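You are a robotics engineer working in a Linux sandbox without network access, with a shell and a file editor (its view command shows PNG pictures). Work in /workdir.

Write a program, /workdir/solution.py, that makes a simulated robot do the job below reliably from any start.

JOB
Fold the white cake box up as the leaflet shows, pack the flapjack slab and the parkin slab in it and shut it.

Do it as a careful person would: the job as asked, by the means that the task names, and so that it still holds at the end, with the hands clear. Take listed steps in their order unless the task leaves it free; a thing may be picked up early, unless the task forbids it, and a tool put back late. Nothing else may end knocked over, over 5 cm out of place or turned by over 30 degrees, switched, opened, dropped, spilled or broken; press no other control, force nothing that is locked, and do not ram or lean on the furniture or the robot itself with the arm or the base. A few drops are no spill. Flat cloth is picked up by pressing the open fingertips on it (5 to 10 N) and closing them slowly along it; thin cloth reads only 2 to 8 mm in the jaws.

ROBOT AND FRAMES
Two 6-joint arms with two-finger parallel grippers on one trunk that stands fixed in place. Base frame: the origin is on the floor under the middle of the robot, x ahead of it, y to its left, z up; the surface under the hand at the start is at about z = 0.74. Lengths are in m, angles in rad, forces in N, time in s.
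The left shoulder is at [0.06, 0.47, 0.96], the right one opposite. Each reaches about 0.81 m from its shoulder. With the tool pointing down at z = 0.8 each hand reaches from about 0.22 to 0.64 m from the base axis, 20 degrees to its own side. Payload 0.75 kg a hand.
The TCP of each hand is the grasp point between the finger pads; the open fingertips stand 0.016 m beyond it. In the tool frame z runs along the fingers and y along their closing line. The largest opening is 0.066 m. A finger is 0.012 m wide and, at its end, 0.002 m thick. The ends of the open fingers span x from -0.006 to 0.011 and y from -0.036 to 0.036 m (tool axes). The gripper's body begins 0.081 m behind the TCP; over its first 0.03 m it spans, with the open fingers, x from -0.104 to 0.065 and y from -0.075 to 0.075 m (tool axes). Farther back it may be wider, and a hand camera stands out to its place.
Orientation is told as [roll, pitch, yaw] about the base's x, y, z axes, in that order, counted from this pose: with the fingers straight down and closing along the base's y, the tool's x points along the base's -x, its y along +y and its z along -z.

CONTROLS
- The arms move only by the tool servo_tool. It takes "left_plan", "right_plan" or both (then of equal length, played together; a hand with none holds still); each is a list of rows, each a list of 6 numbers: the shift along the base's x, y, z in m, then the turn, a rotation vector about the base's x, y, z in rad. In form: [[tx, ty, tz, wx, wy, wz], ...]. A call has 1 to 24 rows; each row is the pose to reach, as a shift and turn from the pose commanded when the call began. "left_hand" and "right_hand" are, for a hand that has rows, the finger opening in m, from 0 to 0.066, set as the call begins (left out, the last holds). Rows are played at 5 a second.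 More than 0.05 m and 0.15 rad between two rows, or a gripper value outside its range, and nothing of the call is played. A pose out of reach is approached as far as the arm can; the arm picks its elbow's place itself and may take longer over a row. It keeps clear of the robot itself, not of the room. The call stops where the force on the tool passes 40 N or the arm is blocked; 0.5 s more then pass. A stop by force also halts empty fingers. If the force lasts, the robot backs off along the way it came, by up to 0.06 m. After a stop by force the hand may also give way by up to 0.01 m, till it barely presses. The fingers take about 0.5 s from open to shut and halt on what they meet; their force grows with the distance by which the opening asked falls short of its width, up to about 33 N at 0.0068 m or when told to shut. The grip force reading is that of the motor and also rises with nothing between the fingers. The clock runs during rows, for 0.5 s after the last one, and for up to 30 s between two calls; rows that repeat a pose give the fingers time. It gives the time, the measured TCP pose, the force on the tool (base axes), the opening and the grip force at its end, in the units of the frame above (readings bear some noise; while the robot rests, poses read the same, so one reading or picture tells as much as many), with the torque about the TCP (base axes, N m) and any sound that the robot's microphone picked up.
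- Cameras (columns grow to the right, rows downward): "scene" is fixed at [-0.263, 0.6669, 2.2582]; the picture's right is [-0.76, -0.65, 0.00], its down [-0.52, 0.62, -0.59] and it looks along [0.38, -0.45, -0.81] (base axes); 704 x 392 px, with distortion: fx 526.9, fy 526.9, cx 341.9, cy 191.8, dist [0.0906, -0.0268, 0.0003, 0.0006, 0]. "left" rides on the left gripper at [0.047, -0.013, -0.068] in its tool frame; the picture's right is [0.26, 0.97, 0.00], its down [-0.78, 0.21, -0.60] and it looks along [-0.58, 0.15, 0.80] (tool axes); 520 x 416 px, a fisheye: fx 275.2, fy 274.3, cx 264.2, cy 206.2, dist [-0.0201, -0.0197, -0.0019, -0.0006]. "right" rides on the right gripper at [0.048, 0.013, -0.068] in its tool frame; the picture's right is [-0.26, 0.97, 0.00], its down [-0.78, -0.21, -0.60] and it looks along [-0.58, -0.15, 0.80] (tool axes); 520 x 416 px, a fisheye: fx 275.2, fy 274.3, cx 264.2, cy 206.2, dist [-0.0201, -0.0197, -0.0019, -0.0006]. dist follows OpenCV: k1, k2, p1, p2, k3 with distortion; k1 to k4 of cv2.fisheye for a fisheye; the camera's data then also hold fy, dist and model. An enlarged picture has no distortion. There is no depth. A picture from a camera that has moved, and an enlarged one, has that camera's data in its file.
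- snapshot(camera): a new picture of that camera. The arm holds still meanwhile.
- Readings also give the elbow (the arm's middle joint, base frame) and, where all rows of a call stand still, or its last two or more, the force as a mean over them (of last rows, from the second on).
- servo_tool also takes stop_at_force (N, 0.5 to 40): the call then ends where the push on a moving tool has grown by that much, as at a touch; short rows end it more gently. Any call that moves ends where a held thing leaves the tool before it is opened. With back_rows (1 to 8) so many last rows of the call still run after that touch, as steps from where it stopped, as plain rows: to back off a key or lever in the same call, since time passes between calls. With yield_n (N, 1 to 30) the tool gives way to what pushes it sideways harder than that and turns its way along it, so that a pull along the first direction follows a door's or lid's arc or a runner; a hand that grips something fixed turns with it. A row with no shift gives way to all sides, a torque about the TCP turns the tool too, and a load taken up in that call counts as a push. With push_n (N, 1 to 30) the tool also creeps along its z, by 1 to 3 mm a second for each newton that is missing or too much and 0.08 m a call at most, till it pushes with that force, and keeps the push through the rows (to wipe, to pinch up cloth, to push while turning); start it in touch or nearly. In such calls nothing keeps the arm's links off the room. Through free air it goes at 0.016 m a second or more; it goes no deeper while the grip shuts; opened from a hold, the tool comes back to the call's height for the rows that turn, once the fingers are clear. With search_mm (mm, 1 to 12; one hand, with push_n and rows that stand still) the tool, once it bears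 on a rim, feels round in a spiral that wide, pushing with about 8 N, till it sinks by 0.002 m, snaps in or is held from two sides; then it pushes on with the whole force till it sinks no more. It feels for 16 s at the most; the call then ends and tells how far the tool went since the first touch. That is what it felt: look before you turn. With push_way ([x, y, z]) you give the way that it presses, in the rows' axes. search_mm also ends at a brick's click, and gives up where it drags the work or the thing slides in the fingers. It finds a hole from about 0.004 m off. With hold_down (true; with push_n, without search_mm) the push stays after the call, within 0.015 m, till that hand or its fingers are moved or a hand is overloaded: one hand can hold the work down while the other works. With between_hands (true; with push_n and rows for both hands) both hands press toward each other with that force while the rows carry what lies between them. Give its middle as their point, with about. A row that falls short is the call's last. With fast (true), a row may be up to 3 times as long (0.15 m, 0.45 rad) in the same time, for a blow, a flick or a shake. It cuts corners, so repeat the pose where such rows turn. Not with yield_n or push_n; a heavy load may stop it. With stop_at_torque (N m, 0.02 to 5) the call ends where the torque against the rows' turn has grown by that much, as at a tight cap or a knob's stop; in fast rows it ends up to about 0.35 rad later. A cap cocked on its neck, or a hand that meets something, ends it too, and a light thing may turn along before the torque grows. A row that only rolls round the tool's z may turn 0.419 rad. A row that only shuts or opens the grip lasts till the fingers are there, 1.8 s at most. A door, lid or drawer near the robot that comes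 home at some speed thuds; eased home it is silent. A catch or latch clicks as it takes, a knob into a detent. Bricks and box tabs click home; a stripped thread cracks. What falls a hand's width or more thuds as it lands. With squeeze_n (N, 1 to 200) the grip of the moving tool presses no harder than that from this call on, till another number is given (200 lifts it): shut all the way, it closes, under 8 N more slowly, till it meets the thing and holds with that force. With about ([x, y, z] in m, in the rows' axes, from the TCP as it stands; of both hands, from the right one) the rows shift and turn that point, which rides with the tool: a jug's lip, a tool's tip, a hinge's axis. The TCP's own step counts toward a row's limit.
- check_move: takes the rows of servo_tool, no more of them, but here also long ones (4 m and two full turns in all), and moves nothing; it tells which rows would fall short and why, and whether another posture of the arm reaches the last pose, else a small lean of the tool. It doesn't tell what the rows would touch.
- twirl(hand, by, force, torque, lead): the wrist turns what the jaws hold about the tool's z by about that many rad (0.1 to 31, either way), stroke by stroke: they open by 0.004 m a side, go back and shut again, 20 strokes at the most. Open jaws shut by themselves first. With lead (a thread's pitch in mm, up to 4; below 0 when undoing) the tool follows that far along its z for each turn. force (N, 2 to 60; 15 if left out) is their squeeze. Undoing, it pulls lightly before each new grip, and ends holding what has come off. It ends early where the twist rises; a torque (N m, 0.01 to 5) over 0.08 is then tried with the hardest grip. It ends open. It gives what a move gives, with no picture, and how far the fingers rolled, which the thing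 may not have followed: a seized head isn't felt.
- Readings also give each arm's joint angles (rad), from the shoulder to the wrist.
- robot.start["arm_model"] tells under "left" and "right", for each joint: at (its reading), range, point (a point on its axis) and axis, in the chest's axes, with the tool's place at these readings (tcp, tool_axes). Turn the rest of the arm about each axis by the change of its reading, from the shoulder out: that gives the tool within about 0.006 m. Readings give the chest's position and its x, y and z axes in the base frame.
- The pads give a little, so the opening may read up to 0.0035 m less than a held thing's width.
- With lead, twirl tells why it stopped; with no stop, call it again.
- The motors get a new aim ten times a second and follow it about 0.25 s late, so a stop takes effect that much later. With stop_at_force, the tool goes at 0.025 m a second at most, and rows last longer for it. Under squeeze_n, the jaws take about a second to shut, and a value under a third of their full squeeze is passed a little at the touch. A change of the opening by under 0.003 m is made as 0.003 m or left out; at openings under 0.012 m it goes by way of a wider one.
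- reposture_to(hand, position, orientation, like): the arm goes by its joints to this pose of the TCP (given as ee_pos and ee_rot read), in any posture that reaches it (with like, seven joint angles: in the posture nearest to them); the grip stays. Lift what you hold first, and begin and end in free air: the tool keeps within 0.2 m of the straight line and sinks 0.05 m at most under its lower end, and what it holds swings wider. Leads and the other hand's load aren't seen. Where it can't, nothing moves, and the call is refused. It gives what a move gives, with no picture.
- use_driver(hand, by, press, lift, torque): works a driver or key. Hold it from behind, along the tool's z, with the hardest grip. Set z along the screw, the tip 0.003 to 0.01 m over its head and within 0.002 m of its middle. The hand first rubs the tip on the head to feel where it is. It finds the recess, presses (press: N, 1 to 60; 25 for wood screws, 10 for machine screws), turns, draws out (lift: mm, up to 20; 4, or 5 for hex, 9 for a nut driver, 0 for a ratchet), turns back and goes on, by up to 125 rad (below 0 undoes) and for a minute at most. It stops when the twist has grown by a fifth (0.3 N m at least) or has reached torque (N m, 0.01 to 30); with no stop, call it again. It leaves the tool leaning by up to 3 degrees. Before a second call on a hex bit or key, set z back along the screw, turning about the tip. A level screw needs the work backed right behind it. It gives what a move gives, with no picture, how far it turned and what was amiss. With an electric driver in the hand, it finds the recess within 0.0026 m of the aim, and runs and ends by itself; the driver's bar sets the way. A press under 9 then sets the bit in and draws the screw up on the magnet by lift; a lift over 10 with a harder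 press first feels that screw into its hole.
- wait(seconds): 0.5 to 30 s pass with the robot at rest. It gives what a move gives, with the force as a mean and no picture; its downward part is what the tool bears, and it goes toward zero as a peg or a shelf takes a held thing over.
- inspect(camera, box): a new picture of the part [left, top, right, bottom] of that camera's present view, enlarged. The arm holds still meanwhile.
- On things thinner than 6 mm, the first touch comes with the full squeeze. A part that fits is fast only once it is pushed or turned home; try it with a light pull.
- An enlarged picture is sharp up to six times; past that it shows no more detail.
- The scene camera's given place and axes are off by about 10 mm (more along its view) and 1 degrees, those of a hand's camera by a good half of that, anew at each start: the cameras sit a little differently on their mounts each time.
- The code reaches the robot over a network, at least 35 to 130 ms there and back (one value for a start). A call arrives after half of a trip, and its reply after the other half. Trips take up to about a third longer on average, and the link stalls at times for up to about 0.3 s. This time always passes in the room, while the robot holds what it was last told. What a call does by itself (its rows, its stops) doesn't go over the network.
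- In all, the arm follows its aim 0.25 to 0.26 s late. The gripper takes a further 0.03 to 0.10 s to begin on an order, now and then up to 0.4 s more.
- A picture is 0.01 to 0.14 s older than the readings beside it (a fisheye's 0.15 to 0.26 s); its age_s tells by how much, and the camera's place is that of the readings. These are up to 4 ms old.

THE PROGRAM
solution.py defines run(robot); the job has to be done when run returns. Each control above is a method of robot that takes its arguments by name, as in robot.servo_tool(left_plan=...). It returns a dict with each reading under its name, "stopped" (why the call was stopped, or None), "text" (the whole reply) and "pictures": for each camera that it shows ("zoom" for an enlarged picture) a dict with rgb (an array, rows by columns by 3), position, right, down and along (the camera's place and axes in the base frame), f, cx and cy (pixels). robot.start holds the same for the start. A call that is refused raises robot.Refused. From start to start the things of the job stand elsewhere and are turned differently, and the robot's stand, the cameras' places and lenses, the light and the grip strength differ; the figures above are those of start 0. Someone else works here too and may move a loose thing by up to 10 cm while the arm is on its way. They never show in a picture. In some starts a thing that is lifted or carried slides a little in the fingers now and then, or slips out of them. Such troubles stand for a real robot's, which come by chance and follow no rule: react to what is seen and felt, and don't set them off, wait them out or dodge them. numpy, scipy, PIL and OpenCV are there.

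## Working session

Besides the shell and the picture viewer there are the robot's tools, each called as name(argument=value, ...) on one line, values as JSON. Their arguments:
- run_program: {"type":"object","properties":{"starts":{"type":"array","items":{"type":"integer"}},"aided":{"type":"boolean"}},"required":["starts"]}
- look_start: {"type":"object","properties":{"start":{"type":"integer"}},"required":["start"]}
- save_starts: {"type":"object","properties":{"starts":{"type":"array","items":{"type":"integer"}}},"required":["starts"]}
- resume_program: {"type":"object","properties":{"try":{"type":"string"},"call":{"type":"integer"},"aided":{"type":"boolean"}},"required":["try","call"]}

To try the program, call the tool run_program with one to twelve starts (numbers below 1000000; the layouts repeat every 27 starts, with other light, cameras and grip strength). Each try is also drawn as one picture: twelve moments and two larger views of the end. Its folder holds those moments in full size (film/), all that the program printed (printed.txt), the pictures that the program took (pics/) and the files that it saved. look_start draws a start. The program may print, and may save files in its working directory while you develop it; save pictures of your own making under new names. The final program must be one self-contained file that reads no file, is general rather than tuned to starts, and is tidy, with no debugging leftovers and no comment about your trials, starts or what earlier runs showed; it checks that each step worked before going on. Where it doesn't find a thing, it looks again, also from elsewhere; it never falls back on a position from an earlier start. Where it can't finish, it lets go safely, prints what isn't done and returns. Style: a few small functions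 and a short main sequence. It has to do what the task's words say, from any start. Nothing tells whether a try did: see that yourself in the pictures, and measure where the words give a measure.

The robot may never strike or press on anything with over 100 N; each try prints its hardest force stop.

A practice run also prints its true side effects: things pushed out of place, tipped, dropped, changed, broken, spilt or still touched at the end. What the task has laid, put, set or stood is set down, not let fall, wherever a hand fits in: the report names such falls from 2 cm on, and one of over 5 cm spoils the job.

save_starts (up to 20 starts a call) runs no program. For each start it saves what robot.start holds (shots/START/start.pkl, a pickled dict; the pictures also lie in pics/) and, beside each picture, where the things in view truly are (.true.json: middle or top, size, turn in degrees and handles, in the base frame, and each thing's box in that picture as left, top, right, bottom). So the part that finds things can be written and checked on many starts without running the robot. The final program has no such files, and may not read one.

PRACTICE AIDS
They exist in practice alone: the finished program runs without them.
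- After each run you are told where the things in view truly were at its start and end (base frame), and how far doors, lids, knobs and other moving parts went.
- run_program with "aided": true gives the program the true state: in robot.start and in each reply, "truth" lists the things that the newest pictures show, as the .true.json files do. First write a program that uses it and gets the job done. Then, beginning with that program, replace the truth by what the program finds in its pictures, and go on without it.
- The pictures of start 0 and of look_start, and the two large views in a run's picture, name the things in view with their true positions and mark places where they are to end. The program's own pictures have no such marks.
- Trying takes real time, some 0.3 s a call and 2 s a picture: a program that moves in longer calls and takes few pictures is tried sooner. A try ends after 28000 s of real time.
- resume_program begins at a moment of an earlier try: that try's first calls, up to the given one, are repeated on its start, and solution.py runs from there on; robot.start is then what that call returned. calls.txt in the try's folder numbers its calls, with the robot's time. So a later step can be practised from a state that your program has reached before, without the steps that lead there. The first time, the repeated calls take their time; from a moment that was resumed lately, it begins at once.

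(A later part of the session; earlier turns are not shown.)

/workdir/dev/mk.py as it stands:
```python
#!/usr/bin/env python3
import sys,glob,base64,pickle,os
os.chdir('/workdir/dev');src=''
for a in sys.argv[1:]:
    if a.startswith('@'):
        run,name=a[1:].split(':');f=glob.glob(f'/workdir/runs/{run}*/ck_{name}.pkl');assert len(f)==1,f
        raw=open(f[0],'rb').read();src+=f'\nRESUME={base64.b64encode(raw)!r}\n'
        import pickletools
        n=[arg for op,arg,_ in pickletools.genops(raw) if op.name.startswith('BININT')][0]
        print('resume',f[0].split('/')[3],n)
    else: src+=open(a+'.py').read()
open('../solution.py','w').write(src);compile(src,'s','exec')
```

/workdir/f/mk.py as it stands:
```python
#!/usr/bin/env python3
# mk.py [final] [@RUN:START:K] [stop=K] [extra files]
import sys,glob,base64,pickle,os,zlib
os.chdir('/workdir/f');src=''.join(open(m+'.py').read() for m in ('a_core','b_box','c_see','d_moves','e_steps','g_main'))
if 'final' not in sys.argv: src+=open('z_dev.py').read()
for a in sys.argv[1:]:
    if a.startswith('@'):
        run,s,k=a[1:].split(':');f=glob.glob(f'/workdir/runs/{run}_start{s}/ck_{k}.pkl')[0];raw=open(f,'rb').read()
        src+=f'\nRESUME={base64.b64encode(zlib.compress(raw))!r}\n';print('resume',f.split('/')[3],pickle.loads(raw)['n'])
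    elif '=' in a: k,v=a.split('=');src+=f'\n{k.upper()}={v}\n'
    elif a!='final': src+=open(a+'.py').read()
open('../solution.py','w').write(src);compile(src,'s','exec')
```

View /workdir/runs/065_start41/film.png

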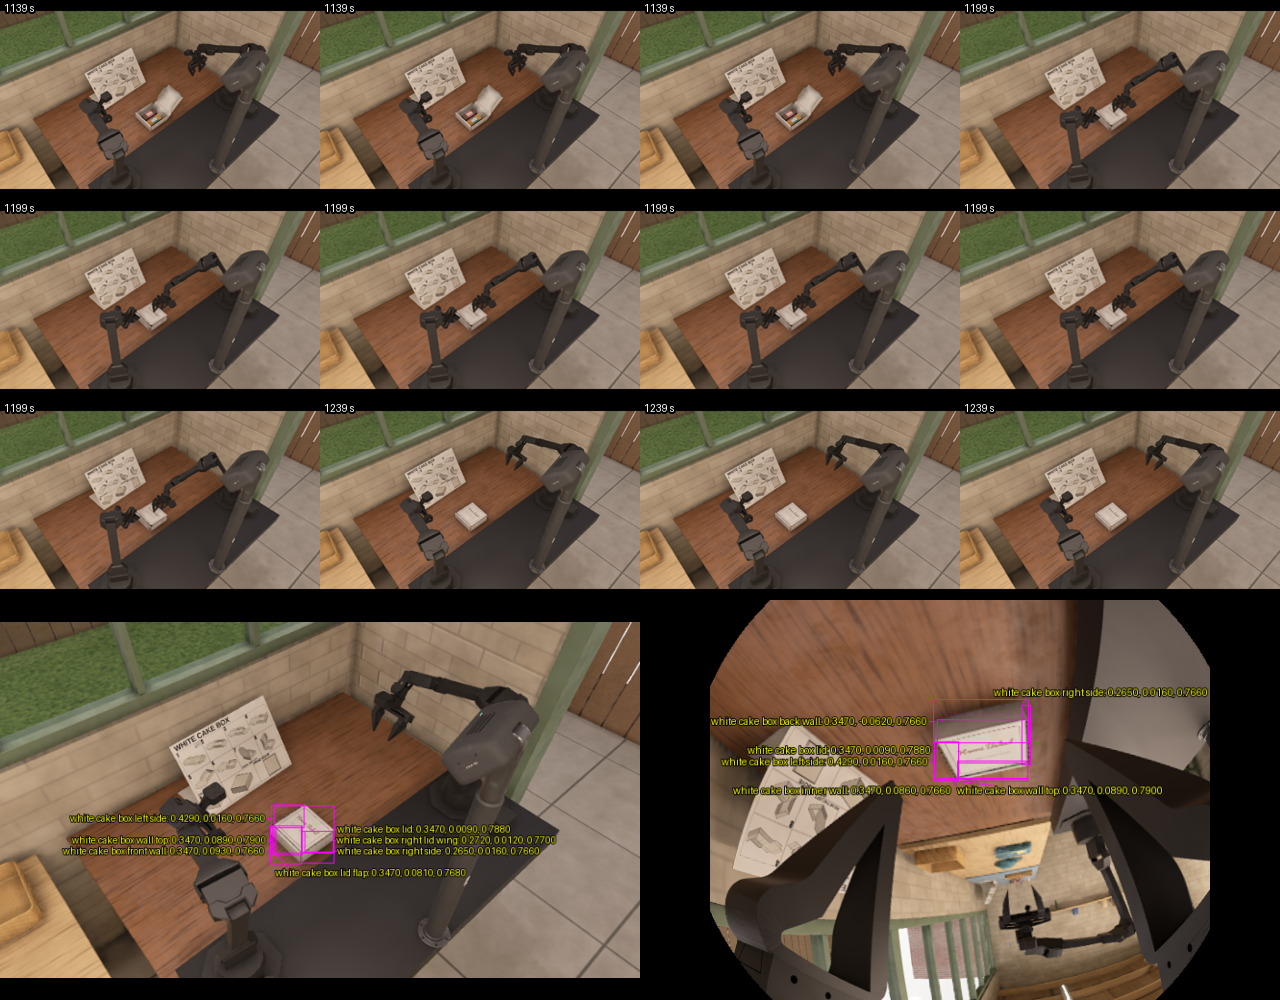

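```bash
cd /workdir/f; ./mk.py final; cmp ../solution.py ../final_060_candidate.py && echo same; cp ../solution.py ../final_066.py; rm -rf ../f066; cp -r ../f ../f066; python3 -m pyflakes ../solution.py 2>&1 | head; grep -n "truth\|RESUME\|open(\|pickle" ../solution.py; wc -l ../solution.py; cat a_core.py b_box.py
```

```text
same
python3.13: No module named pyflakes
1525 ../solution.py
"""Fold the white cake box up as its leaflet shows, pack the flapjack and parkin slabs in it and shut it.

The hand cameras and the arms are calibrated on the flat blank. A model of the card's panels is then fitted to
new pictures after every step, and a step that has not worked is done again.
"""
import re

import cv2
import numpy as np
from scipy.ndimage import map_coordinates
from scipy.optimize import least_squares
from scipy.spatial.transform import Rotation

# Lengths are in mm throughout; they become metres only where the robot is called.
TABLE = 740.0
HANDS = ("left", "right")


class Failed(Exception):
    """A step could not be done."""


# ---------------------------------------------------------------- geometry

def vec(*a):
    return np.array(a, float)


def unit(v):
    return v / np.maximum(np.linalg.norm(v, axis=-1, keepdims=True), 1e-9)


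def turn(w):
    """Rotation matrix of a rotation vector."""
    return cv2.Rodrigues(np.asarray(w, float))[0]


def turn_of(R):
    return Rotation.from_matrix(R).as_rotvec()


def rx(a):
    return turn((a, 0, 0))


def ry(a):
    return turn((0, a, 0))


def rz(a):
    return turn((0, 0, a))


def pose(R=np.eye(3), p=(0, 0, 0)):
    T = np.eye(4)
    T[:3, :3], T[:3, 3] = R, p
    return T


def nudge(x):
    """Small pose from a shift and a rotation vector."""
    return pose(turn(x[3:6]), x[:3])


def inv(T):
    return pose(T[:3, :3].T, -T[:3, :3].T @ T[:3, 3])


def put(T, points):
    return np.asarray(points, float) @ T[:3, :3].T + T[:3, 3]


def blend(A, B, t):
    w = turn_of(B[:3, :3] @ A[:3, :3].T)
    return pose(turn(w * t) @ A[:3, :3], A[:3, 3] + (B[:3, 3] - A[:3, 3]) * t)


def gap(A, B):
    """Distance and angle between two poses."""
    return np.linalg.norm(A[:3, 3] - B[:3, 3]), np.linalg.norm(turn_of(A[:3, :3] @ B[:3, :3].T))


def on_table(x, y, yaw):
    """The pose of a spot: x, y and a turn in degrees."""
    return pose(rz(np.radians(yaw)), (x, y, TABLE))


def spot_of(T):
    return vec(T[0, 3], T[1, 3], np.degrees(np.arctan2(T[1, 0], T[0, 0])))


# ---------------------------------------------------------------- the arms

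SIGN = {"left": -1, "right": 1}
SHOULDER = {"left": vec(60, 470, 960), "right": vec(60, -470, 960)}
UPPER_ARM, FOREARM, HAND = vec(59.55, 0, 300), 300.0, 199.7
JOINT_RANGE = np.array([[-3.05, 3.05], [-1.81, 1.22], [0.3, 3.1], [-3.05, 3.05], [-1.83, 2.19], [-3.05, 3.05]])
FLANGE = np.array([[0, 0, 1.0], [0, 1, 0], [-1, 0, 0]])
DOWN = np.diag([-1.0, 1, -1])
MIRROR = np.diag([1.0, -1, 1, 1])
FRICTION = vec(0.003, 0.001, 0.001, 0.0025, 0.002, 0.004)  # how far an unloaded joint trails its aim, rad
LOAD_FRICTION = vec(0, 0.0014, 0.0019, 0, 0, 0)  # how much further for each N m that it bears
LOAD_SAG = vec(0, 0.0026, 0.0027, 0, 0, 0)  # how far it sags for each N m
STIFFNESS = vec(160, 265, 280, 40, 85, 20) * 1000  # N mm per rad
MOUNT = {"left": pose(turn((-0.5436, -0.4185, 1.264)), (47.5, -12.6, -67.6)),
         "right": pose(turn((-0.4483, -0.5823, 1.759)), (47.6, 12.7, -68.6))}
OPEN = 66.0
FREE = (0, 0, 0)
REST = vec(0.9, 0.5, 1.2, 0, 0.6, 0)
TIP = vec(3.4, 0, 15)  # middle of the ends of the shut fingers, in the tool frame


def other(hand):
    return HANDS[hand == HANDS[0]]


def forward(hand, q):
    s = SIGN[hand]
    upper = rz(s * q[0]) @ ry(q[1])
    fore = upper @ ry(q[2] - np.pi / 2)
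    R = fore @ rx(s * q[3]) @ ry(q[4]) @ rx(s * q[5])
    return pose(R @ FLANGE, SHOULDER[hand] + upper @ UPPER_ARM + FOREARM * fore[:, 0] + HAND * R[:, 0])


def inverse(hand, T, near=None):
    """Joint angles for a tool pose, with the wrist posture nearest to near; None if it is too far away."""
    s, length = SIGN[hand], np.linalg.norm(UPPER_ARM)
    w = T[:3, 3] - HAND * T[:3, 2] - SHOULDER[hand]
    heading, r, d = np.arctan2(w[1], w[0]), np.hypot(w[0], w[1]), np.linalg.norm(w)
    c = (length ** 2 + d * d - FOREARM ** 2) / (2 * length * d)
    if c >= 1:
        return None
    rise = np.arctan2(w[2], r) + np.arccos(c)
    shoulder = np.arctan2(UPPER_ARM[2], UPPER_ARM[0]) - rise
    pitch = -np.arctan2(w[2] - length * np.sin(rise), r - length * np.cos(rise))
    M = (rz(heading) @ ry(pitch)).T @ T[:3, :3] @ FLANGE.T
    q = vec(s * heading, shoulder, pitch - shoulder + np.pi / 2, s * np.arctan2(M[1, 0], -M[2, 0]),
            np.arccos(np.clip(M[0, 0], -1, 1)), s * np.arctan2(M[0, 1], M[0, 2]))
    if near is None:
        return q
    return min([near + wrapped(o - near) for o in (q, flipped(q))], key=lambda o: np.abs(o - near).sum())


def wrapped(a):
    return (a + np.pi) % (2 * np.pi) - np.pi


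def flipped(q):
    """The wrist's other posture for the same tool pose."""
    return wrapped(q * (1, 1, 1, 1, -1, 1) + (0, 0, 0, np.pi, 0, np.pi))


def weight_load(q):
    """Moments of the arm's own weight about its joints, N m."""
    pitch = q[1] + q[2] - np.pi / 2
    hand = np.cos(pitch) * np.cos(q[4]) - np.sin(pitch) * np.sin(q[4]) * np.cos(q[3])
    elbow = 3.7 * np.cos(pitch) + 0.62 * hand
    return vec(0, elbow + 0.0212 * (ry(q[1]) @ UPPER_ARM)[0], elbow, 0, 0, 0)


def joint_room(q):
    return -1 if q is None else min((q - JOINT_RANGE[:, 0]).min(), (JOINT_RANGE[:, 1] - q).min())


def lean(heading, tilt, roll=0):
    """Tool axes: fingers tilted from straight down toward a heading, then rolled (degrees)."""
    return rz(np.radians(heading)) @ ry(-np.radians(tilt)) @ DOWN @ rz(np.radians(roll))


def spin(T, point, axis, degrees):
    """The pose T turned about an axis through point."""
    return pose(p=point) @ pose(turn(unit(vec(*axis)) * np.radians(degrees))) @ pose(p=-vec(*point)) @ T


def raised(T, height):
    return pose(p=(0, 0, height)) @ T


def backed(T, distance):
    """The tool pose drawn back along its fingers."""
    return T @ pose(p=(0, 0, -distance))


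def tool_at(point, R, part=TIP):
    """Tool pose that has the given part of the tool at point."""
    return pose(R, np.asarray(point, float) - R @ part)


class Arm:
    """One arm: its calibration, its last command and the state of its joints' friction."""

    def __init__(self, name, reading):
        self.name = self.hand = name  # what the robot calls it, and the side on which the program takes it to be
        self.mirror = np.eye(4)  # takes the program's world to the robot's
        self.error = np.zeros(12)  # shift and turn of the shoulder, then the joints' offsets
        self.mount, self.white, self.clear = MOUNT[name], None, None  # its camera's place, white and unhidden pixels
        self.grip = OPEN  # the opening last asked for
        self.read(reading)
        self.restart()

    def read(self, reading):
        R = Rotation.from_euler("xyz", reading[self.name + "_ee_rot"]).as_matrix() @ DOWN
        joints = np.delete(reading[self.name + "_joint angles"], 2)
        q = inverse(self.name, pose(R, np.array(reading[self.name + "_ee_pos"]) * 1000), joints)
        self.q = joints if q is None else q
        self.force = put(self.mirror, reading[self.name + "_ft_force"])
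        self.opening = reading[self.name + "_opening"] * 1000

    def reflect(self):
        self.hand, self.mirror, self.mount = other(self.hand), MIRROR, MIRROR @ self.mount
        self.error = self.error * (1, -1, 1, -1, 1, -1, 1, 1, 1, 1, 1, 1)

    def restart(self):
        self.command, self.aim = forward(self.name, self.q), self.q
        self.slack, self.sag, self.push = np.zeros(6), np.zeros(6), np.zeros(3)

    def footing(self, error):
        S = pose(p=SHOULDER[self.hand])
        return S @ nudge(error[:6]) @ inv(S)

    def tool(self, q=None, error=None):
        """True tool pose at these joint readings."""
        error = self.error if error is None else error
        return self.footing(error) @ forward(self.hand, (self.q if q is None else q) + error[6:])

    def joints(self, T, near=None):
        """Joint readings at which the tool is truly at T."""
        q = inverse(self.hand, inv(self.footing(self.error)) @ T, None if near is None else near + self.error[6:])
        return None if q is None else q - self.error[6:]

    def lag(self, part=TIP):
        """How far a part of the tool is from where it should be."""
        return put(self.tool(), part) - put(self.tool(self.aim), part)

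    def reachable(self, T, near):
        q = self.joints(T, near)
        if joint_room(q) < 0:
            raise Failed(f"the {self.name} arm cannot reach its work")
        return q

    def row(self, state, origin):
        """The servo row for a state (joint angles, push), leading the joints by their friction; None takes that lead off."""
        if state is None:
            self.slack = np.zeros(6)
        else:
            self.slack = np.clip(self.slack + (state[:6] - self.aim) / 0.002, -1, 1)
            self.aim, self.push = state[:6], state[6:]
        load = weight_load(self.aim)
        lead = (FRICTION + LOAD_FRICTION * np.abs(load)) * self.slack - LOAD_SAG * load - self.sag
        self.command = forward(self.name, self.aim + lead + self.strain(self.aim))
        return [*((self.command[:3, 3] - origin[:3, 3]) / 1000), *turn_of(self.command[:3, :3] @ origin[:3, :3].T)]

    def strain(self, q):
        """How far the joints must be led for the fingertips to press with the force self.push."""
        if not self.push.any():
            return 0
        tip = put(forward(self.hand, q), TIP)
        return vec(*[(put(forward(self.hand, q + d), TIP) - tip) @ self.push for d in np.eye(6) * 1e-4]) * 1e4 / STIFFNESS

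    def learn_sag(self):
        """In free air: take what the joints fell short by as their sag."""
        self.sag = self.sag + self.q - self.aim
        self.aim = self.q


class Rig:
    """The robot, moved in true (calibrated) poses."""

    def __init__(self, robot):
        self.robot = robot
        self.arms = {h: Arm(h, robot.start) for h in HANDS}
        self.clicks, self.doubted = 0, np.zeros(3)
        self.edge = 0.0  # where the table begins

    def reflect(self):
        """From now on, see and move everything in a mirror that swaps left and right."""
        for arm in self.arms.values():
            arm.reflect()
        self.arms = {arm.hand: arm for arm in self.arms.values()}

    def call(self, control, **arguments):
        reply = getattr(self.robot, control)(**arguments)
        if "left_ee_pos" in reply:
            for arm in self.arms.values():
                arm.read(reply)
            self.clicks += reply["text"].count("click")
        return reply

    def play(self, tracks, grips=None, rest=False, **options):
        """Run joint tracks (hand: list of joint angles and push) together; rest takes the lead off at the end."""
        steps = list(range(min(map(len, tracks.values())))) + [None] * rest
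        for first in range(0, len(steps), 24):
            arguments = dict(options)
            for hand, track in tracks.items():
                arm, origin = self.arms[hand], self.arms[hand].command
                arguments[arm.name + "_plan"] = [arm.row(None if k is None else track[k], origin) for k in steps[first:first + 24]]
                if grips and hand in grips:
                    arm.grip = grips[hand]
                    arguments[arm.name + "_hand"] = arm.grip / 1000
            try:
                reply = self.call("servo_tool", **arguments)
            except self.robot.Refused as refusal:
                reply = {"stopped": str(refusal)}
            stopped = reply["stopped"] or ("a pose is out of reach" if "out of reach" in reply["text"] else None)
            released = re.search(r"row (\d+).*left the tool", stopped or "")
            if released and any(self.arms[hand].grip > 0 for hand in tracks):
                return self.go_on(tracks, first + int(released[1]) - 1, rest, options)
            if stopped:
                for arm in self.arms.values():
                    arm.restart()
                raise Failed(stopped)

    def go_on(self, tracks, row, rest, options):
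        """Card that comes free of opened fingers ends a call and takes the push off both arms: play the rest of it."""
        tracks = {hand: track[min(row, len(track) - 1):] for hand, track in tracks.items()}
        count = min(map(len, tracks.values()))
        for hand, arm in self.arms.items():
            arm.command = forward(arm.name, arm.q)
            tracks.setdefault(hand, [np.r_[arm.aim, arm.push]] * count)
        self.play(tracks, None, rest, **options)

    def move_both(self, paths, step=6.0, grips=None, hold=0, **options):
        """The hands' fingertips go straight from stop to stop, in step; a stop is a pose or (pose, push)."""
        P = pose(p=TIP)
        tracks = {hand: [np.r_[self.arms[hand].aim, self.arms[hand].push]] for hand in paths}
        for stops in zip(*paths.values()):
            legs, count = [], 1
            for (hand, track), stop in zip(tracks.items(), stops):
                arm, force = self.arms[hand], track[-1][6:]
                T, push = stop if isinstance(stop, tuple) else (stop, force)
                A, B, change = arm.tool(track[-1][:6]) @ P, T @ P, vec(*push) - force
                distance, angle = gap(A, B)
                count = max(count, int(np.ceil(max(distance / step, angle / min(0.1, step / 60), np.linalg.norm(change) / 7))))
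                legs.append((arm, track, A, B, force, change))
            for arm, track, A, B, force, change in legs:
                for t in (np.arange(count) + 1) / count:
                    track.append(np.r_[arm.reachable(blend(A, B, t) @ inv(P), track[-1][:6]), force + change * t])
        self.play({hand: track[1:] + track[-1:] * hold for hand, track in tracks.items()}, grips, **options)

    def move(self, hand, *stops, grip=None, **options):
        self.move_both({hand: stops}, grips=None if grip is None else {hand: grip}, **options)

    def swing(self, hand, q, grip=None):
        """Go through free air, straight in the joints' angles."""
        arm = self.arms[hand]
        path = [arm.tool(arm.aim + (q - arm.aim) * t) for t in np.linspace(0, 1, 13)]
        need = max(max(d / 33, a / 0.11) for d, a in map(gap, path, path[1:]))
        count = int(np.ceil(max(12 * need, np.abs(q - arm.aim).max() / 0.2, 1)))
        track = [np.r_[arm.aim + (q - arm.aim) * min((k + 1) / count, 1), FREE] for k in range(count + 2)]
        self.play({hand: track}, None if grip is None else {hand: grip}, rest=True)

    def posture(self, hand, q):
        """Go through free air to these joint angles, in whichever posture the wrist is now."""
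        arm = self.arms[hand]
        for detour in (None, 0, 1, -1):
            try:
                if detour is not None:
                    self.rejoint(hand, (arm.q + q) / 2 + vec(0.1 * detour, -0.12, 0, 0, 0, 0))
                return self.rejoint(hand, q)
            except self.robot.Refused:
                continue
        raise Failed(f"the {arm.name} arm finds no way to its work")

    def rejoint(self, hand, q):
        arm = self.arms[hand]
        goal = forward(arm.name, q - LOAD_SAG * weight_load(q))
        self.call("reposture_to", hand=arm.name, position=list(goal[:3, 3] / 1000), like=list(np.insert(q, 2, 0)),
                  orientation=list(Rotation.from_matrix(goal[:3, :3] @ DOWN).as_euler("xyz")))
        arm.restart()
        arm.command, arm.aim = goal, q

    def settle(self, hand, T, within=1.0):
        """In free air: correct until the fingertips are at their goal."""
        arm = self.arms[hand]
        for _ in range(4):
            off = np.linalg.norm(put(arm.tool(), TIP) - put(T, TIP))
            if np.linalg.norm(arm.force) > 13:
                raise Failed(f"the {arm.name} hand has met something on its way")
            arm.learn_sag()
            if off < within:
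                return
            self.move(hand, T, step=10, hold=2, rest=True)

    def reach(self, hand, *poses, step=25.0, grip=None, within=1.2):
        """Go through free air and end exactly at the last pose."""
        self.move(hand, *[(T, FREE) for T in poses], step=step, grip=grip, hold=2, rest=True)
        self.settle(hand, poses[-1], within)

    def picture(self, hand):
        arm = self.arms[hand]
        return View(arm, self.call("snapshot", camera=arm.name)["pictures"][arm.name])


# ---------------------------------------------------------------- the box

CARD = 3.0
# Panels of the blank: parent, the way outward from the crease, the crease's place along that way, outline.
# The blank's x runs toward its far side and its y toward the lid; the near panels mirror the far ones.
# The crease between the base and the back wall lies on the table, and those two panels' angles count from it.
PANELS = {
    "base": (None, (0, -1), -76.5, [(81.5, -76.5), (81.5, 76.5)]),
    "far side": ("base", (1, 0), 81.5, [(81.5, -73.3), (130, -73.3), (130, 73.3), (81.5, 73.3)]),
    "far front ear": ("far side", (0, -1), 73.3, [(84.7, -73.3), (84.7, -131.7), (118, -131.7), (128, -111.5), (128, -73.3)]),
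    "far back ear": ("far side", (0, 1), 73.3, [(128, 73.3), (128, 108), (118, 127.3), (85, 127.3), (85, 73.3)]),
    "front wall": ("base", (0, -1), 76.5, [(83.3, -124.6), (83.3, -82), (82, -76.5)]),
    "wall top": ("front wall", (0, -1), 124.6, [(79, -131.3), (79, -124.6)]),
    "inner wall": ("wall top", (0, -1), 131.3, [(28.5, -176), (30.5, -179), (60.5, -179), (62.5, -176), (75.5, -176), (79, -131.3)]),
    "back wall": (None, (0, 1), 76.5, [(82, 76.5), (82, 124.7)]),
    "lid": ("back wall", (0, 1), 124.7, [(78.3, 124.7), (78.3, 130), (77, 130), (77, 259.7), (78.3, 259.7), (78.3, 267.8)]),
    "far wing": ("lid", (1, 0), 77, [(77, 130), (85.5, 131.3), (93.5, 136.5), (101.5, 145.5), (109.7, 158), (117.7, 173.7), (117.7, 244.5), (77, 260)]),
    "flap": ("lid", (0, 1), 267.8, [(72, 267.8), (61, 306.6)]),
}
for name, (parent, way, place, outline) in list(PANELS.items()):
    mirrored = np.array(outline)[::-1] * (-1, 1)
    if "far" in name:
        PANELS[name] = (parent, way, place, np.array(outline))
        PANELS[name.replace("far", "near")] = (parent.replace("far", "near"), (-way[0], way[1]), place, mirrored)
    else:
        PANELS[name] = (parent, way, place, np.r_[outline, mirrored])


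class Box:
    """Where the blank lies on the table and how far each crease is folded (degrees)."""

    def __init__(self, spot, angles=None):
        self.spot, self.angles = vec(*spot), angles or dict.fromkeys(PANELS, 0.0)
        self.pose = on_table(*self.spot)

    def at(self, *spot):
        return Box(spot, self.angles)

    def folded(self, angles):
        return Box(self.spot, {**self.angles, **angles})

    def bend(self, name, creases):
        """How far a panel is turned in all by those of the creases leading to it that are among these."""
        return self.angles[name] + self.bend(PANELS[name][0], creases) if name in creases else 0

    def lid_angle(self):
        """From 0, lying flat and open, to 180, shut."""
        return self.angles["back wall"] + self.angles["lid"]

    def place(self, name):
        """Takes a panel's points from the flat blank to where they are now."""
        if name is None:
            return self.pose
        parent, (x, y), place, _ = PANELS[name]
        return self.place(parent) @ spin(np.eye(4), (x * place, y * place, CARD / 2), (y, -x, 0), self.angles[name])
```

```bash
cd /workdir/f; cat c_see.py
```

```text
# ---------------------------------------------------------------- pictures

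def table_grid(x, y, cell, height=0.0):
    """Points on or over the table between the limits x and y; rows run along y."""
    return np.stack(np.broadcast_arrays(*np.meshgrid(np.arange(*x, cell), np.arange(*y, cell)), TABLE + height), -1)


def sample(image, pixels, order=1):
    """An image's values at these pixels; zero outside it."""
    if image.ndim == 3:
        return np.stack([sample(image[..., k], pixels) for k in range(3)], -1)
    return map_coordinates(image, [pixels[..., 1], pixels[..., 0]], order=order)


def ramp(value, low, high):
    return np.clip((value - low) / (high - low), 0, 1)


class View:
    """A picture of a hand's fisheye camera, its colours balanced on the white card."""

    def __init__(self, arm, data):
        given = pose(np.array([data["right"], data["down"], data["along"]]).T, np.array(data["position"]) * 1000)
        self.arm, self.q = arm, inverse(arm.name, given @ inv(MOUNT[arm.name]), arm.q)
        self.focal, self.centre, self.dist = vec(data["f"], data["fy"]), vec(data["cx"], data["cy"]), data["dist"]
        self.rgb = cv2.GaussianBlur(np.asarray(data["rgb"], np.float32), (0, 0), 0.7)
        if arm.white is None:
            seen = sample(self.rgb, self.project(table_grid((200, 560), (-350, 350), 5))).reshape(-1, 3)
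            white = np.median(seen[seen[:, 2] >= np.percentile(seen[:, 2], 88)], 0)
            arm.white = np.float32(white / white.max())
            arm.clear = np.ones(self.rgb.shape[:2], np.float32)
        self.rgb /= arm.white
        tint = np.log((self.rgb[..., 2] + 2) / (self.rgb[..., 0] + 2))
        card = ramp(tint, -0.2, -0.12) * ramp(self.rgb[..., 2], 60, 110)
        self.kind = card - ramp(tint, -0.22, -0.32) * ramp(self.rgb[..., 0], 40, 70)
        self.area = 1

    def camera(self, error=None):
        return self.arm.tool(self.q, error) @ self.arm.mount

    def cardness(self):
        """For each pixel: 1 for card, -1 for wood, 0 for what is too dark to tell or hidden by the fingers."""
        return self.kind * self.arm.clear

    def confine(self, near, far):
        """Leave the pale things on both sides of the work (the stand, the floor and the leaflet) out of the evidence."""
        ys = 60 * np.sinh(np.linspace(-4.5, 4.5, 40))
        outline = self.project([(near, y, TABLE) for y in ys] + [(far, -y, TABLE) for y in ys])
        self.area = cv2.fillPoly(np.zeros(self.kind.shape, np.uint8), [np.int32(outline)], 1)

    def evidence(self):
        return np.minimum(self.cardness(), self.area)

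    def project(self, points, camera=None):
        Q = put(inv(self.camera() if camera is None else camera), points)
        r = np.hypot(Q[..., 0], Q[..., 1])
        a = np.minimum(np.arctan2(r, Q[..., 2]), 1.35)
        bent = a * np.polyval([*self.dist[::-1], 1], a * a)
        return Q[..., :2] * (bent / np.maximum(r, 1e-9))[..., None] * self.focal + self.centre

    def across(self, points, tangents, camera):
        """Pixels of points on edges, and the edges' normals in the picture."""
        u = self.project(points, camera)
        t = unit(self.project(points + tangents, camera) - u)
        return u, np.c_[-t[:, 1], t[:, 0]]


FINGER_EDGES = np.array([[18.27, 22.32, -33.87], [8.33, 1.77, 14.8], [8.33, 0, 14.8], [-1.53, -0.07, 14.8], [-24.26, 6.09, -49.71]])
MOUNT_SPREAD = vec(6, 6, 6, 0.007, 0.007, 0.007)


def find_mount(arm, views):
    """Find the hand camera's true place on the gripper from the outline of the open fingers."""
    points, tangents = [], []
    for s in (-1, 1):
        V = (FINGER_EDGES + (0, arm.opening / 2, 0)) * (1, s, 1)
        for a, ts in ((0, np.linspace(0.1, 0.95, 14)), (2, np.linspace(0.25, 0.75, 4)), (3, np.linspace(0.05, 0.85, 16))):
            points += [V[a] + (V[a + 1] - V[a]) * t for t in ts]
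            tangents += [unit(V[a + 1] - V[a]) * s] * len(ts)
    brightest, x = np.max([v.rgb.max(2) for v in views], 0), np.zeros(6)

    def camera(x):
        return pose(turn(x[3:]) @ MOUNT[arm.name][:3, :3], MOUNT[arm.name][:3, 3] + x[:3])

    def miss(x):
        return ((views[0].project(points, camera(x)) - found) * n).sum(1)[good]

    for span in (40, 30, 16, 8, 4, 3):
        u, n = views[0].across(np.array(points), np.array(tangents), camera(x))
        offsets = np.arange(-span - 1, span + 1.1, 0.5)
        light = sample(brightest, u[:, None] + offsets[:, None] * n[:, None])
        score = (light[:, 4:] - light[:, :-4]) * (light[:, :-4] < 0.7 * light[:, 4:]) * (np.minimum.accumulate(light, 1)[:, :-4] < 135)
        weight = score ** 2 * (np.abs(np.arange(score.shape[1]) - score.argmax(1)[:, None]) < 4)
        found, good = u + (weight @ offsets[2:-2] / (weight.sum(1) + 1e-9))[:, None] * n, score.max(1) > 20
        x = least_squares(lambda x: np.r_[miss(x), x / MOUNT_SPREAD * span / 8], x, x_scale=MOUNT_SPREAD, loss="cauchy",
                          f_scale=span / 5, max_nfev=12).x
    arm.mount = camera(x)
    arm.clear = cv2.erode(np.float32(brightest > 125), np.ones((5, 5)))
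    return np.sum(np.abs(miss(x)) < 0.7) / len(points)


# ---------------------------------------------------------------- finding the box

def along_outline(outline, spacing, inset):
    """Points along an anticlockwise outline, with their outward normals."""
    rows = []
    for a, b in zip(outline, np.roll(outline, -1, 0)):
        length = np.linalg.norm(b - a)
        for t in np.arange(inset, length - inset + 1e-6, spacing):
            rows.append([*(a + (b - a) * t / length), 0, (b[1] - a[1]) / length, (a[0] - b[0]) / length, 0])
    return np.array(rows).reshape(-1, 6)


FACES = {name: along_outline(panel[3], 10, 0)[:, :3] for name, panel in PANELS.items()}
RIMS = [along_outline(panel[3], 4, 3) for panel in PANELS.values()]
RIM, RIM_PANEL = np.concatenate(RIMS), np.concatenate([np.full(len(rim), k) for k, rim in enumerate(RIMS)])
CELL = 5
GROUND = table_grid((50, 750), (-600, 600), CELL)


def shadow(box, shape, project):
    """Which pixels the card covers under a projection."""
    mask = np.zeros(shape[:2], np.uint8)
    for name, outline in FACES.items():
        for face in project(put(box.place(name), [outline, outline + (0, 0, CARD)])):
            cv2.fillPoly(mask, [np.int32(face * 8)], 1, shift=3)
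    return mask


def search(box, views, turns, reach, play=0):
    """Shift and turn the box to where it best covers the card in the views, each of which may be off by play."""
    def onto_ground(points):
        drop = (eye[2] - TABLE) / np.maximum(eye[2] - points[..., 2:], 30)
        return ((eye + (points - eye) * drop) - GROUND[0, 0])[..., :2] / CELL

    maps = [(view.camera()[:3, 3], sample(view.evidence(), view.project(GROUND))) for view in views]
    cells, results = reach // CELL, []
    for angle in turns:
        trial, total = box.at(*(box.spot + (0, 0, angle))), 0
        for eye, cardness in maps:
            mask = shadow(trial, GROUND.shape, onto_ground)
            pattern = 1.5 * np.float32(mask) - 0.5 * cv2.dilate(mask, np.ones((9, 9)))
            score = cv2.matchTemplate(np.float32(np.pad(cardness, cells)), np.float32(pattern), cv2.TM_CCORR)
            total = total + cv2.dilate(score, np.ones((2 * play // CELL + 1,) * 2))
        total = cv2.GaussianBlur(total, (0, 0), play / CELL + 0.3)
        row, column = np.unravel_index(total.argmax(), total.shape)
        results.append((total.max(), trial.spot + ((column - cells) * CELL, (row - cells) * CELL, 0)))
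    return box.at(*max(results, key=lambda r: r[0])[1])


def places(box):
    return np.array([box.place(name) for name in PANELS])


def carry(frames, points):
    """Each point by its own frame."""
    return np.einsum("nij,nj->ni", frames[:, :3, :3], points) + frames[:, :3, 3]


def silhouette(view, box, camera):
    """The rim points that should stand against the table: index, flat point, pixel and outward normal."""
    frames = places(box)
    eye = np.array([put(inv(T), camera[:3, 3]) for T in frames])[RIM_PANEL]
    points = RIM[:, :3].copy()
    points[:, 2] = CARD * ((eye[:, 2] > CARD / 2) != (((eye - points) * RIM[:, 3:]).sum(1) > 0))
    frames = frames[RIM_PANEL]
    here = carry(frames, points)
    u, n = view.across(here, carry(frames, points + np.cross((0, 0, 1), RIM[:, 3:])) - here, camera)
    n *= np.sign(((view.project(carry(frames, points + RIM[:, 3:]), camera) - u) * n).sum(1))[:, None]
    free = 1 - shadow(box, np.multiply(view.rgb.shape, 3), lambda p: view.project(p, camera) * 3)
    beyond = u[:, None] + vec(0.7, 2, 4, 6)[:, None] * n[:, None]
    keep = (sample(free, beyond * 3, 0) * sample(view.arm.clear, beyond, 0)).all(1) & (unit(put(inv(camera), here))[:, 2] > 0.45)
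    return np.flatnonzero(keep), points[keep], u[keep], n[keep]


def card_edges(view, u, n, span):
    """Along each normal: offsets, and how much the picture there looks like a step from card to wood."""
    offsets = np.arange(-span - 2.5, span + 2.6, 0.5)
    pixels = u[:, None] + offsets[:, None] * n[:, None]
    blue, cardness = sample(view.rgb[..., 2], pixels), sample(view.cardness(), pixels)
    step = np.maximum(blue[:, 4:-6] - blue[:, 6:-4], 0) / (blue[:, :-10] + 1)
    return offsets[5:-5], (step * (cardness[:, :-10] > 0.1) * (cardness[:, 10:] < -0.1) / 0.15) ** 2


def align(model, views, spread, blurs):
    """Fit model(x) -> (box, camera poses) to the card's edges in the views; spread is how far x may be from zero.
    Gives x, and for each view the share of the box's outline that was found."""
    x = np.zeros(len(spread))
    for blur in blurs:
        box, cameras = model(x)
        trials = [(places(b), c) for b, c in (model(x + d) for d in np.diag(spread * 0.01))]
        slopes, edges = [], []
        for k, view in enumerate(views):
            index, points, u, n = silhouette(view, box, cameras[k])
            slopes.append(np.array([((view.project(carry(f[RIM_PANEL[index]], points), c[k]) - u) * n).sum(1) for f, c in trials]).T * 100)
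            offsets, likely = card_edges(view, u, n, np.ceil(3 * blur + 1))
            edges.append(likely / np.maximum(likely.sum(1, keepdims=True), 2))
        J, likely, change = np.concatenate(slopes), np.concatenate(edges), np.zeros(len(x))
        for _ in range(6):
            chance = likely * np.exp(-0.5 * ((offsets - (J @ change)[:, None]) / blur) ** 2)
            total = chance.sum(1)
            weight, target = total / (total + 0.05), chance @ offsets / (total + 1e-9)
            trust = J.T * weight / (1.5 * blur) ** 2
            change = np.linalg.solve(trust @ J + np.eye(len(x)), trust @ target - x / spread)
        x = x + change * spread
    return x, [part.sum() / (len(part) + 10) for part in np.split(weight > 0.5, np.cumsum([len(e) for e in edges])[:-1])]


ARM_SPREAD = np.r_[8, 8, 4, np.radians([0.7, 0.7, 0.7, 1, 1, 1, 3, 3, 1.5])]


def calibrate(arms, views, box):
    """Fit both arms' errors and the flat blank's place to the views together."""
    def model(x):
        return box.at(*(box.spot + x[:3])), [view.camera(x[3:].reshape(2, -1)[arms.index(view.arm)]) for view in views]

    x, found = align(model, views, np.r_[40, 40, 8, ARM_SPREAD, ARM_SPREAD], (24, 18, 13, 9, 6, 4, 2.5, 1.5, 1, 1))
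    return model(x)[0], x[3:].reshape(2, -1), found


def cover(box, views):
    """By how many pixels the box covers more card than wood."""
    return sum((shadow(box, view.rgb.shape, lambda p: view.project(p, camera)) * view.evidence()).sum()
               for view in views for camera in [view.camera()])


def refine(box, views, panels=()):
    """The box put right by the views, above all in these panels' angles, and how much of its outline they show."""
    def model(x):
        angles = {name: box.angles[name] + d for name, d in zip(spread, x[3:])}
        return box.at(*(box.spot + x[:3])).folded(angles), [view.camera() for view in views]

    spread = {name: 3 for name in ("base", "back wall", "far side", "near side") if box.angles[name] > 15}
    spread.update({name: 4 for name in PANELS if PANELS[name][0] in spread and "ear" in name and box.angles[name] < 50})
    spread.update(dict.fromkeys(panels, 6))
    x, found = align(model, views, np.r_[8, 8, 3, list(spread.values())], (4, 2.5, 1.5, 1, 1))
    return model(x)[0], np.mean(found)


def track(box, views, panels):
    """Like refine, for a box that may be far from where it was and panels that may be at any angle."""
    expected = box
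    for turns, reach in ((range(-48, 49, 4), 200), (range(-6, 7, 2), 40), (range(-2, 3, 2), 15)):
        box = search(box, views, turns, reach)
        for name in panels:
            trials = [box.folded({name: a}) for a in np.arange(0, 105, 4.0)]
            box = max(trials, key=lambda b: cover(b, views) - abs(b.angles[name] - expected.angles[name]))
    # Card in the shade can look like wood and draw the search off along the box, so other spots get their chance too.
    spots = [box.spot, expected.spot] + [spot_of(box.pose @ pose(p=(0, y, 0))) for y in (-18, 18)]
    fits = [refine(box.at(*spot), views, panels) for spot in spots]
    best = max(fits, key=lambda fit: fit[1])
    return best if best[1] > fits[0][1] + 0.04 else fits[0]


def likeliest(guesses, views, panels):
    """Of the tracked guesses whose outlines fit well, the one that covers the most card; the earlier ones are favoured."""
    fits = [track(guess, views, panels) for guess in guesses]
    boxes = [box for box, found in fits if found > max(0.45, max(fit[1] for fit in fits) - 0.2)]
    return boxes[np.argmax([cover(box, views) - 80 * k for k, box in enumerate(boxes)])] if boxes else None


def table_edge(views):
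    """Where the wood begins in all views alike; zero if that is too near the robot to matter."""
    grid, votes = table_grid((230, 360), (-400, 400), 2), 0
    for view in views:
        pixels = view.project(grid)
        shades, wood = np.log(sample(view.rgb, pixels) + 10), sample(view.cardness(), pixels) < -0.5
        step = np.abs(shades[:, 6:] - shades[:, :-6]).max(2) > 0.25
        votes = votes + (step & wood[:, 6:] & (sample(view.arm.clear, pixels)[:, :-6] > 0.5)).mean(0) / len(views)
    return grid[0, votes.argmax() + 3, 0] * (votes.max() > 0.12)


# ---------------------------------------------------------------- finding the slabs

SLAB = vec(110, 50, 20)
BANDS = {"parkin slab": ((1, -2, 1), 0.35, 0.6), "flapjack slab": ((-1, 1, 0), 0.0, 0.15)}  # a mix of log R, G, B and its limits


def find_slab(view, name, x, y, cell):
    """The best match for a slab's band and label between the limits x and y: its score and its spot."""
    grid = table_grid(x, y, cell, SLAB[2] + 1)
    shades = np.log(sample(view.rgb, view.project(grid)) + 4)
    mix, low, high = BANDS[name]
    band = np.float32(ramp(shades @ mix, low, high) * (shades.max(2) > np.log(40)))
    label = np.float32(ramp(shades[..., 2] - shades[..., 0], -0.3, -0.15) * ramp(shades[..., 2], np.log(80), np.log(120)))
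    around, results = table_grid((-44, 44 + cell), (-44, 44 + cell), cell), []
    for yaw in np.arange(0, 180, 2.0):
        u, v, _ = np.moveaxis(np.abs(around @ rz(np.radians(yaw))), 2, 0)
        inside = ramp(u, 24.5, 22.5) * ramp(v, 26, 24)
        parts = [inside * ramp(v, 9.5, 11.5), inside * ramp(v, 11.5, 9.5), ramp(u, 22.5, 24.5) * (u < 34) * (v < 25)]
        stripes, middle, ends = (np.float32(part / part.sum()) for part in parts)
        score = np.sqrt(np.maximum(cv2.filter2D(band, -1, stripes - ends - middle / 2), 0) * (cv2.filter2D(label, -1, middle - ends) + 0.2).clip(0))
        row, column = np.unravel_index(score.argmax(), score.shape)
        results.append((score.max(), vec(*grid[row, column, :2], yaw)))
    return max(results, key=lambda r: r[0])
```

run_program(starts=[61,62,66,72,74,79,59,81,68,67,75,77], aided=false)

```text
start 61: the program ran to its end; ended at 1335 s after 664 calls; force stops 0; side effects: none; picture: runs/066_start61/film.png
truly, at the start (base frame, m): white cake box middle [0.326, 0.155, 0.741], turned -158.0 degrees; flapjack slab middle [0.391, -0.247, 0.75], turned -146.0 degrees; white cake box inside top [0.327, 0.153, 0.743], turned -158.0 degrees; parkin slab middle [0.587, 0.352, 0.75], turned -70.0 degrees; white cake box right lid wing middle [0.312, -0.066, 0.741], turned to 0.0 degrees (shut 90.0, open 0.0); white cake box right back ear middle [0.266, 0.022, 0.741], turned to 0.0 degrees (shut 90.0, open 0.0); white cake box lid middle [0.399, -0.027, 0.741], turned to 0.0 degrees (shut 90.0, open 0.0); white cake box back wall middle [0.364, 0.061, 0.741], turned to -0.0 degrees (shut 90.0, open 0.0); white cake box right side middle [0.228, 0.115, 0.741], turned to 0.0 degrees (shut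 90.0, open 0.0); white cake box front wall middle [0.288, 0.248, 0.741], turned to -0.0 degrees (shut 90.0, open 0.0); white cake box left front ear middle [0.385, 0.289, 0.741], turned to -0.0 degrees (shut 90.0, open 0.0); white cake box wall top middle [0.278, 0.273, 0.741], turned to -0.0 degrees (shut 90.0, open 0.0); white cake box lid flap middle [0.433, -0.112, 0.741], turned to 0.0 degrees (shut 90.0, open 0.0); white cake box inner wall middle [0.268, 0.298, 0.741], turned to 0.0 degrees (shut 90.0, open 0.0); white cake box left side middle [0.424, 0.194, 0.741], turned to -0.0 degrees (shut 90.0, open 0.0); white cake box left lid wing middle [0.489, 0.005, 0.741], turned to 0.0 degrees (shut 90.0, open 0.0)
truly, at the end (base frame, m): white cake box wall top middle [0.345, 0.085, 0.79], turned to 90.0 degrees (shut 90.0, open 0.0); white cake box front wall middle [0.345, 0.089, 0.766], turned to 89.4 degrees (shut 90.0, open 0.0); white cake box inner wall middle [0.345, 0.082, 0.766], turned to 89.1 degrees (shut 90.0, open 0.0); white cake box lid flap middle [0.345, 0.077, 0.767], turned to 86.1 degrees (shut 90.0, open 0.0); white cake box back wall middle [0.347, -0.066, 0.766], turned to 87.5 degrees (shut 90.0, open 0.0); white cake box lid middle [0.346, 0.005, 0.788], turned to 93.6 degrees (shut 90.0, open 0.0); white cake box right lid wing middle [0.272, 0.007, 0.77], turned to 98.9 degrees (shut 90.0, open 0.0); white cake box right side middle [0.264, 0.011, 0.766], turned to 89.9 degrees (shut 90.0, open 0.0); white cake box left side middle [0.427, 0.013, 0.766], turned to 89.7 degrees (shut 90.0, open 0.0)
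truly, parts that move: white cake box right lid wing turns from 90 (shut) to 0 (open) degrees: 0 at the start, 0 to 167.9 on the way, 98.9 at the end; white cake box right back ear turns from 90 (shut) to 0 (open) degrees: 0 at the start, -22.4 to 157.3 on the way, 90.3 at the end; white cake box lid turns from 90 (shut) to 0 (open) degrees: 0 at the start, -0.4 to 93.6 on the way, 93.6 at the end; white cake box back wall turns from 90 (shut) to 0 (open) degrees: -0 at the start, -0.4 to 90.6 on the way, 87.5 at the end; white cake box right side turns from 90 (shut) to 0 (open) degrees: 0 at the start, 0 to 144.2 on the way, 89.9 at the end; white cake box front wall turns from 90 (shut) to 0 (open) degrees: -0 at the start, -0 to 90.5 on the way, 89.4 at the end; white cake box left front ear turns from 90 (shut) to 0 (open) degrees: -0 at the start, -11.2 to 143.5 on the way, 89.6 at the end; white cake box wall top turns from 90 (shut) to 0 (open) degrees: -0 at the start, -0 to 98.3 on the way, 90 at the end
The box is folded, packed and shut.

start 62: the program ran to its end; ended at 1421 s after 722 calls; force stops 0; side effects: none; picture: runs/066_start62/film.png
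truly, at the start (base frame, m): white cake box middle [0.478, -0.098, 0.741], turned 23.0 degrees; flapjack slab middle [0.482, -0.334, 0.75], turned 161.0 degrees; white cake box inside top [0.477, -0.097, 0.743], turned 23.0 degrees; parkin slab middle [0.546, 0.363, 0.75], turned 58.0 degrees; white cake box left front ear middle [0.422, -0.234, 0.741], turned to -0.0 degrees (shut 90.0, open 0.0); white cake box left side middle [0.381, -0.14, 0.741], turned to -0.0 degrees (shut 90.0, open 0.0); white cake box front wall middle [0.518, -0.191, 0.741], turned to -0.0 degrees (shut 90.0, open 0.0); white cake box wall top middle [0.529, -0.216, 0.741], turned to -0.0 degrees (shut 90.0, open 0.0); white cake box inner wall middle [0.54, -0.241, 0.741], turned to 0.0 degrees (shut 90.0, open 0.0); white cake box lid flap middle [0.364, 0.165, 0.741], turned to 0.0 degrees (shut 90.0, open 0.0); white cake box lid middle [0.4, 0.082, 0.741], turned to 0.0 degrees (shut 90.0, open 0.0); white cake box left lid wing middle [0.311, 0.047, 0.741], turned to 0.0 degrees (shut 90.0, open 0.0); white cake box left back ear middle [0.341, -0.048, 0.741], turned to 0.0 degrees (shut 90.0, open 0.0); white cake box right lid wing middle [0.486, 0.122, 0.741], turned to 0.0 degrees (shut 90.0, open 0.0); white cake box right front ear middle [0.616, -0.15, 0.741], turned to -0.0 degrees (shut 90.0, open 0.0); white cake box back wall middle [0.438, -0.006, 0.741], turned to -0.0 degrees (shut 90.0, open 0.0)
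truly, at the end (base frame, m): white cake box wall top middle [0.387, -0.087, 0.79], turned to 90.1 degrees (shut 90.0, open 0.0); white cake box front wall middle [0.387, -0.091, 0.766], turned to 89.4 degrees (shut 90.0, open 0.0); white cake box inner wall middle [0.387, -0.084, 0.766], turned to 89.0 degrees (shut 90.0, open 0.0); white cake box lid flap middle [0.387, -0.079, 0.769], turned to 87.0 degrees (shut 90.0, open 0.0); white cake box back wall middle [0.387, 0.064, 0.766], turned to 87.7 degrees (shut 90.0, open 0.0); white cake box lid middle [0.387, -0.007, 0.789], turned to 92.7 degrees (shut 90.0, open 0.0); white cake box left lid wing middle [0.314, -0.01, 0.771], turned to 100.9 degrees (shut 90.0, open 0.0); white cake box left side middle [0.306, -0.014, 0.766], turned to 89.7 degrees (shut 90.0, open 0.0); white cake box right side middle [0.469, -0.014, 0.766], turned to 89.7 degrees (shut 90.0, open 0.0)
truly, parts that move: white cake box left front ear turns from 90 (shut) to 0 (open) degrees: -0 at the start, -13.6 to 147 on the way, 89.6 at the end; white cake box left side turns from 90 (shut) to 0 (open) degrees: -0 at the start, -0 to 141.1 on the way, 89.7 at the end; white cake box front wall turns from 90 (shut) to 0 (open) degrees: -0 at the start, -0 to 90.5 on the way, 89.4 at the end; white cake box wall top turns from 90 (shut) to 0 (open) degrees: -0 at the start, -0 to 98.5 on the way, 90.1 at the end; white cake box inner wall turns from 90 (shut) to 0 (open) degrees: 0 at the start, 0 to 111.8 on the way, 89 at the end; white cake box lid flap turns from 90 (shut) to 0 (open) degrees: 0 at the start, 0 to 132.5 on the way, 87 at the end; white cake box lid turns from 90 (shut) to 0 (open) degrees: 0 at the start, -0.7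 to 92.7 on the way, 92.7 at the end; white cake box left lid wing turns from 90 (shut) to 0 (open) degrees: 0 at the start, 0 to 171.4 on the way, 100.9 at the end
The box is folded, packed and shut.

start 66: the program ran to its end; ended at 1320 s after 678 calls; force stops 0; side effects: none; picture: runs/066_start66/film.png
truly, at the start (base frame, m): white cake box middle [0.405, -0.085, 0.741], turned 42.0 degrees; flapjack slab middle [0.329, -0.375, 0.75], turned -51.0 degrees; white cake box inside top [0.404, -0.084, 0.743], turned 42.0 degrees; parkin slab middle [0.498, 0.231, 0.75], turned -92.0 degrees; white cake box left front ear middle [0.395, -0.232, 0.741], turned to -0.0 degrees (shut 90.0, open 0.0); white cake box lid middle [0.274, 0.061, 0.741], turned to -0.0 degrees (shut 90.0, open 0.0); white cake box left side middle [0.326, -0.156, 0.741], turned to 0.0 degrees (shut 90.0, open 0.0); white cake box right lid wing middle [0.344, 0.127, 0.741], turned to 0.0 degrees (shut 90.0, open 0.0); white cake box lid flap middle [0.214, 0.129, 0.741], turned to 0.0 degrees (shut 90.0, open 0.0); white cake box front wall middle [0.472, -0.161, 0.741], turned to -0.0 degrees (shut 90.0, open 0.0); white cake box wall top middle [0.49, -0.181, 0.741], turned to -0.0 degrees (shut 90.0, open 0.0); white cake box inner wall middle [0.508, -0.201, 0.741], turned to 0.0 degrees (shut 90.0, open 0.0); white cake box back wall middle [0.338, -0.01, 0.741], turned to -0.0 degrees (shut 90.0, open 0.0); white cake box left lid wing middle [0.201, 0.0, 0.741], turned to 0.0 degrees (shut 90.0, open 0.0); white cake box right back ear middle [0.417, 0.06, 0.741], turned to 0.0 degrees (shut 90.0, open 0.0); white cake box left back ear middle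 [0.26, -0.081, 0.741], turned to 0.0 degrees (shut 90.0, open 0.0)
truly, at the end (base frame, m): white cake box inside top [0.341, -0.011, 0.743], turned 1.0 degrees; white cake box wall top middle [0.342, -0.086, 0.79], turned to 89.6 degrees (shut 90.0, open 0.0); white cake box front wall middle [0.342, -0.09, 0.766], turned to 89.4 degrees (shut 90.0, open 0.0); white cake box lid flap middle [0.342, -0.078, 0.77], turned to 87.3 degrees (shut 90.0, open 0.0); white cake box inner wall middle [0.342, -0.082, 0.766], turned to 89.5 degrees (shut 90.0, open 0.0); white cake box back wall middle [0.34, 0.065, 0.766], turned to 87.5 degrees (shut 90.0, open 0.0); white cake box lid middle [0.341, -0.006, 0.79], turned to 92.3 degrees (shut 90.0, open 0.0); white cake box left lid wing middle [0.266, -0.009, 0.772], turned to 96.0 degrees (shut 90.0, open 0.0); white cake box left side middle [0.259, -0.013, 0.766], turned to 89.7 degrees (shut 90.0, open 0.0); white cake box right side middle [0.423, -0.012, 0.766], turned to 89.7 degrees (shut 90.0, open 0.0)
truly, parts that move: white cake box left front ear turns from 90 (shut) to 0 (open) degrees: -0 at the start, -13.2 to 140.5 on the way, 89.6 at the end; white cake box lid turns from 90 (shut) to 0 (open) degrees: -0 at the start, -0.5 to 93.8 on the way, 92.3 at the end; white cake box left side turns from 90 (shut) to 0 (open) degrees: 0 at the start, 0 to 140.8 on the way, 89.7 at the end; white cake box right lid wing turns from 90 (shut) to 0 (open) degrees: 0 at the start, 0 to 168.6 on the way, 98.7 at the end; white cake box lid flap turns from 90 (shut) to 0 (open) degrees: 0 at the start, 0 to 126.7 on the way, 87.3 at the end; white cake box front wall turns from 90 (shut) to 0 (open) degrees: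 -0 at the start, -0 to 90.5 on the way, 89.4 at the end; white cake box wall top turns from 90 (shut) to 0 (open) degrees: -0 at the start, -0 to 97.5 on the way, 89.6 at the end; white cake box inner wall turns from 90 (shut) to 0 (open) degrees: 0 at the start, 0 to 108.5 on the way, 89.5 at the end
The box is folded, packed and shut.

start 72: the program ran to its end; ended at 1280 s after 652 calls; force stops 0; side effects: none; picture: runs/066_start72/film.png
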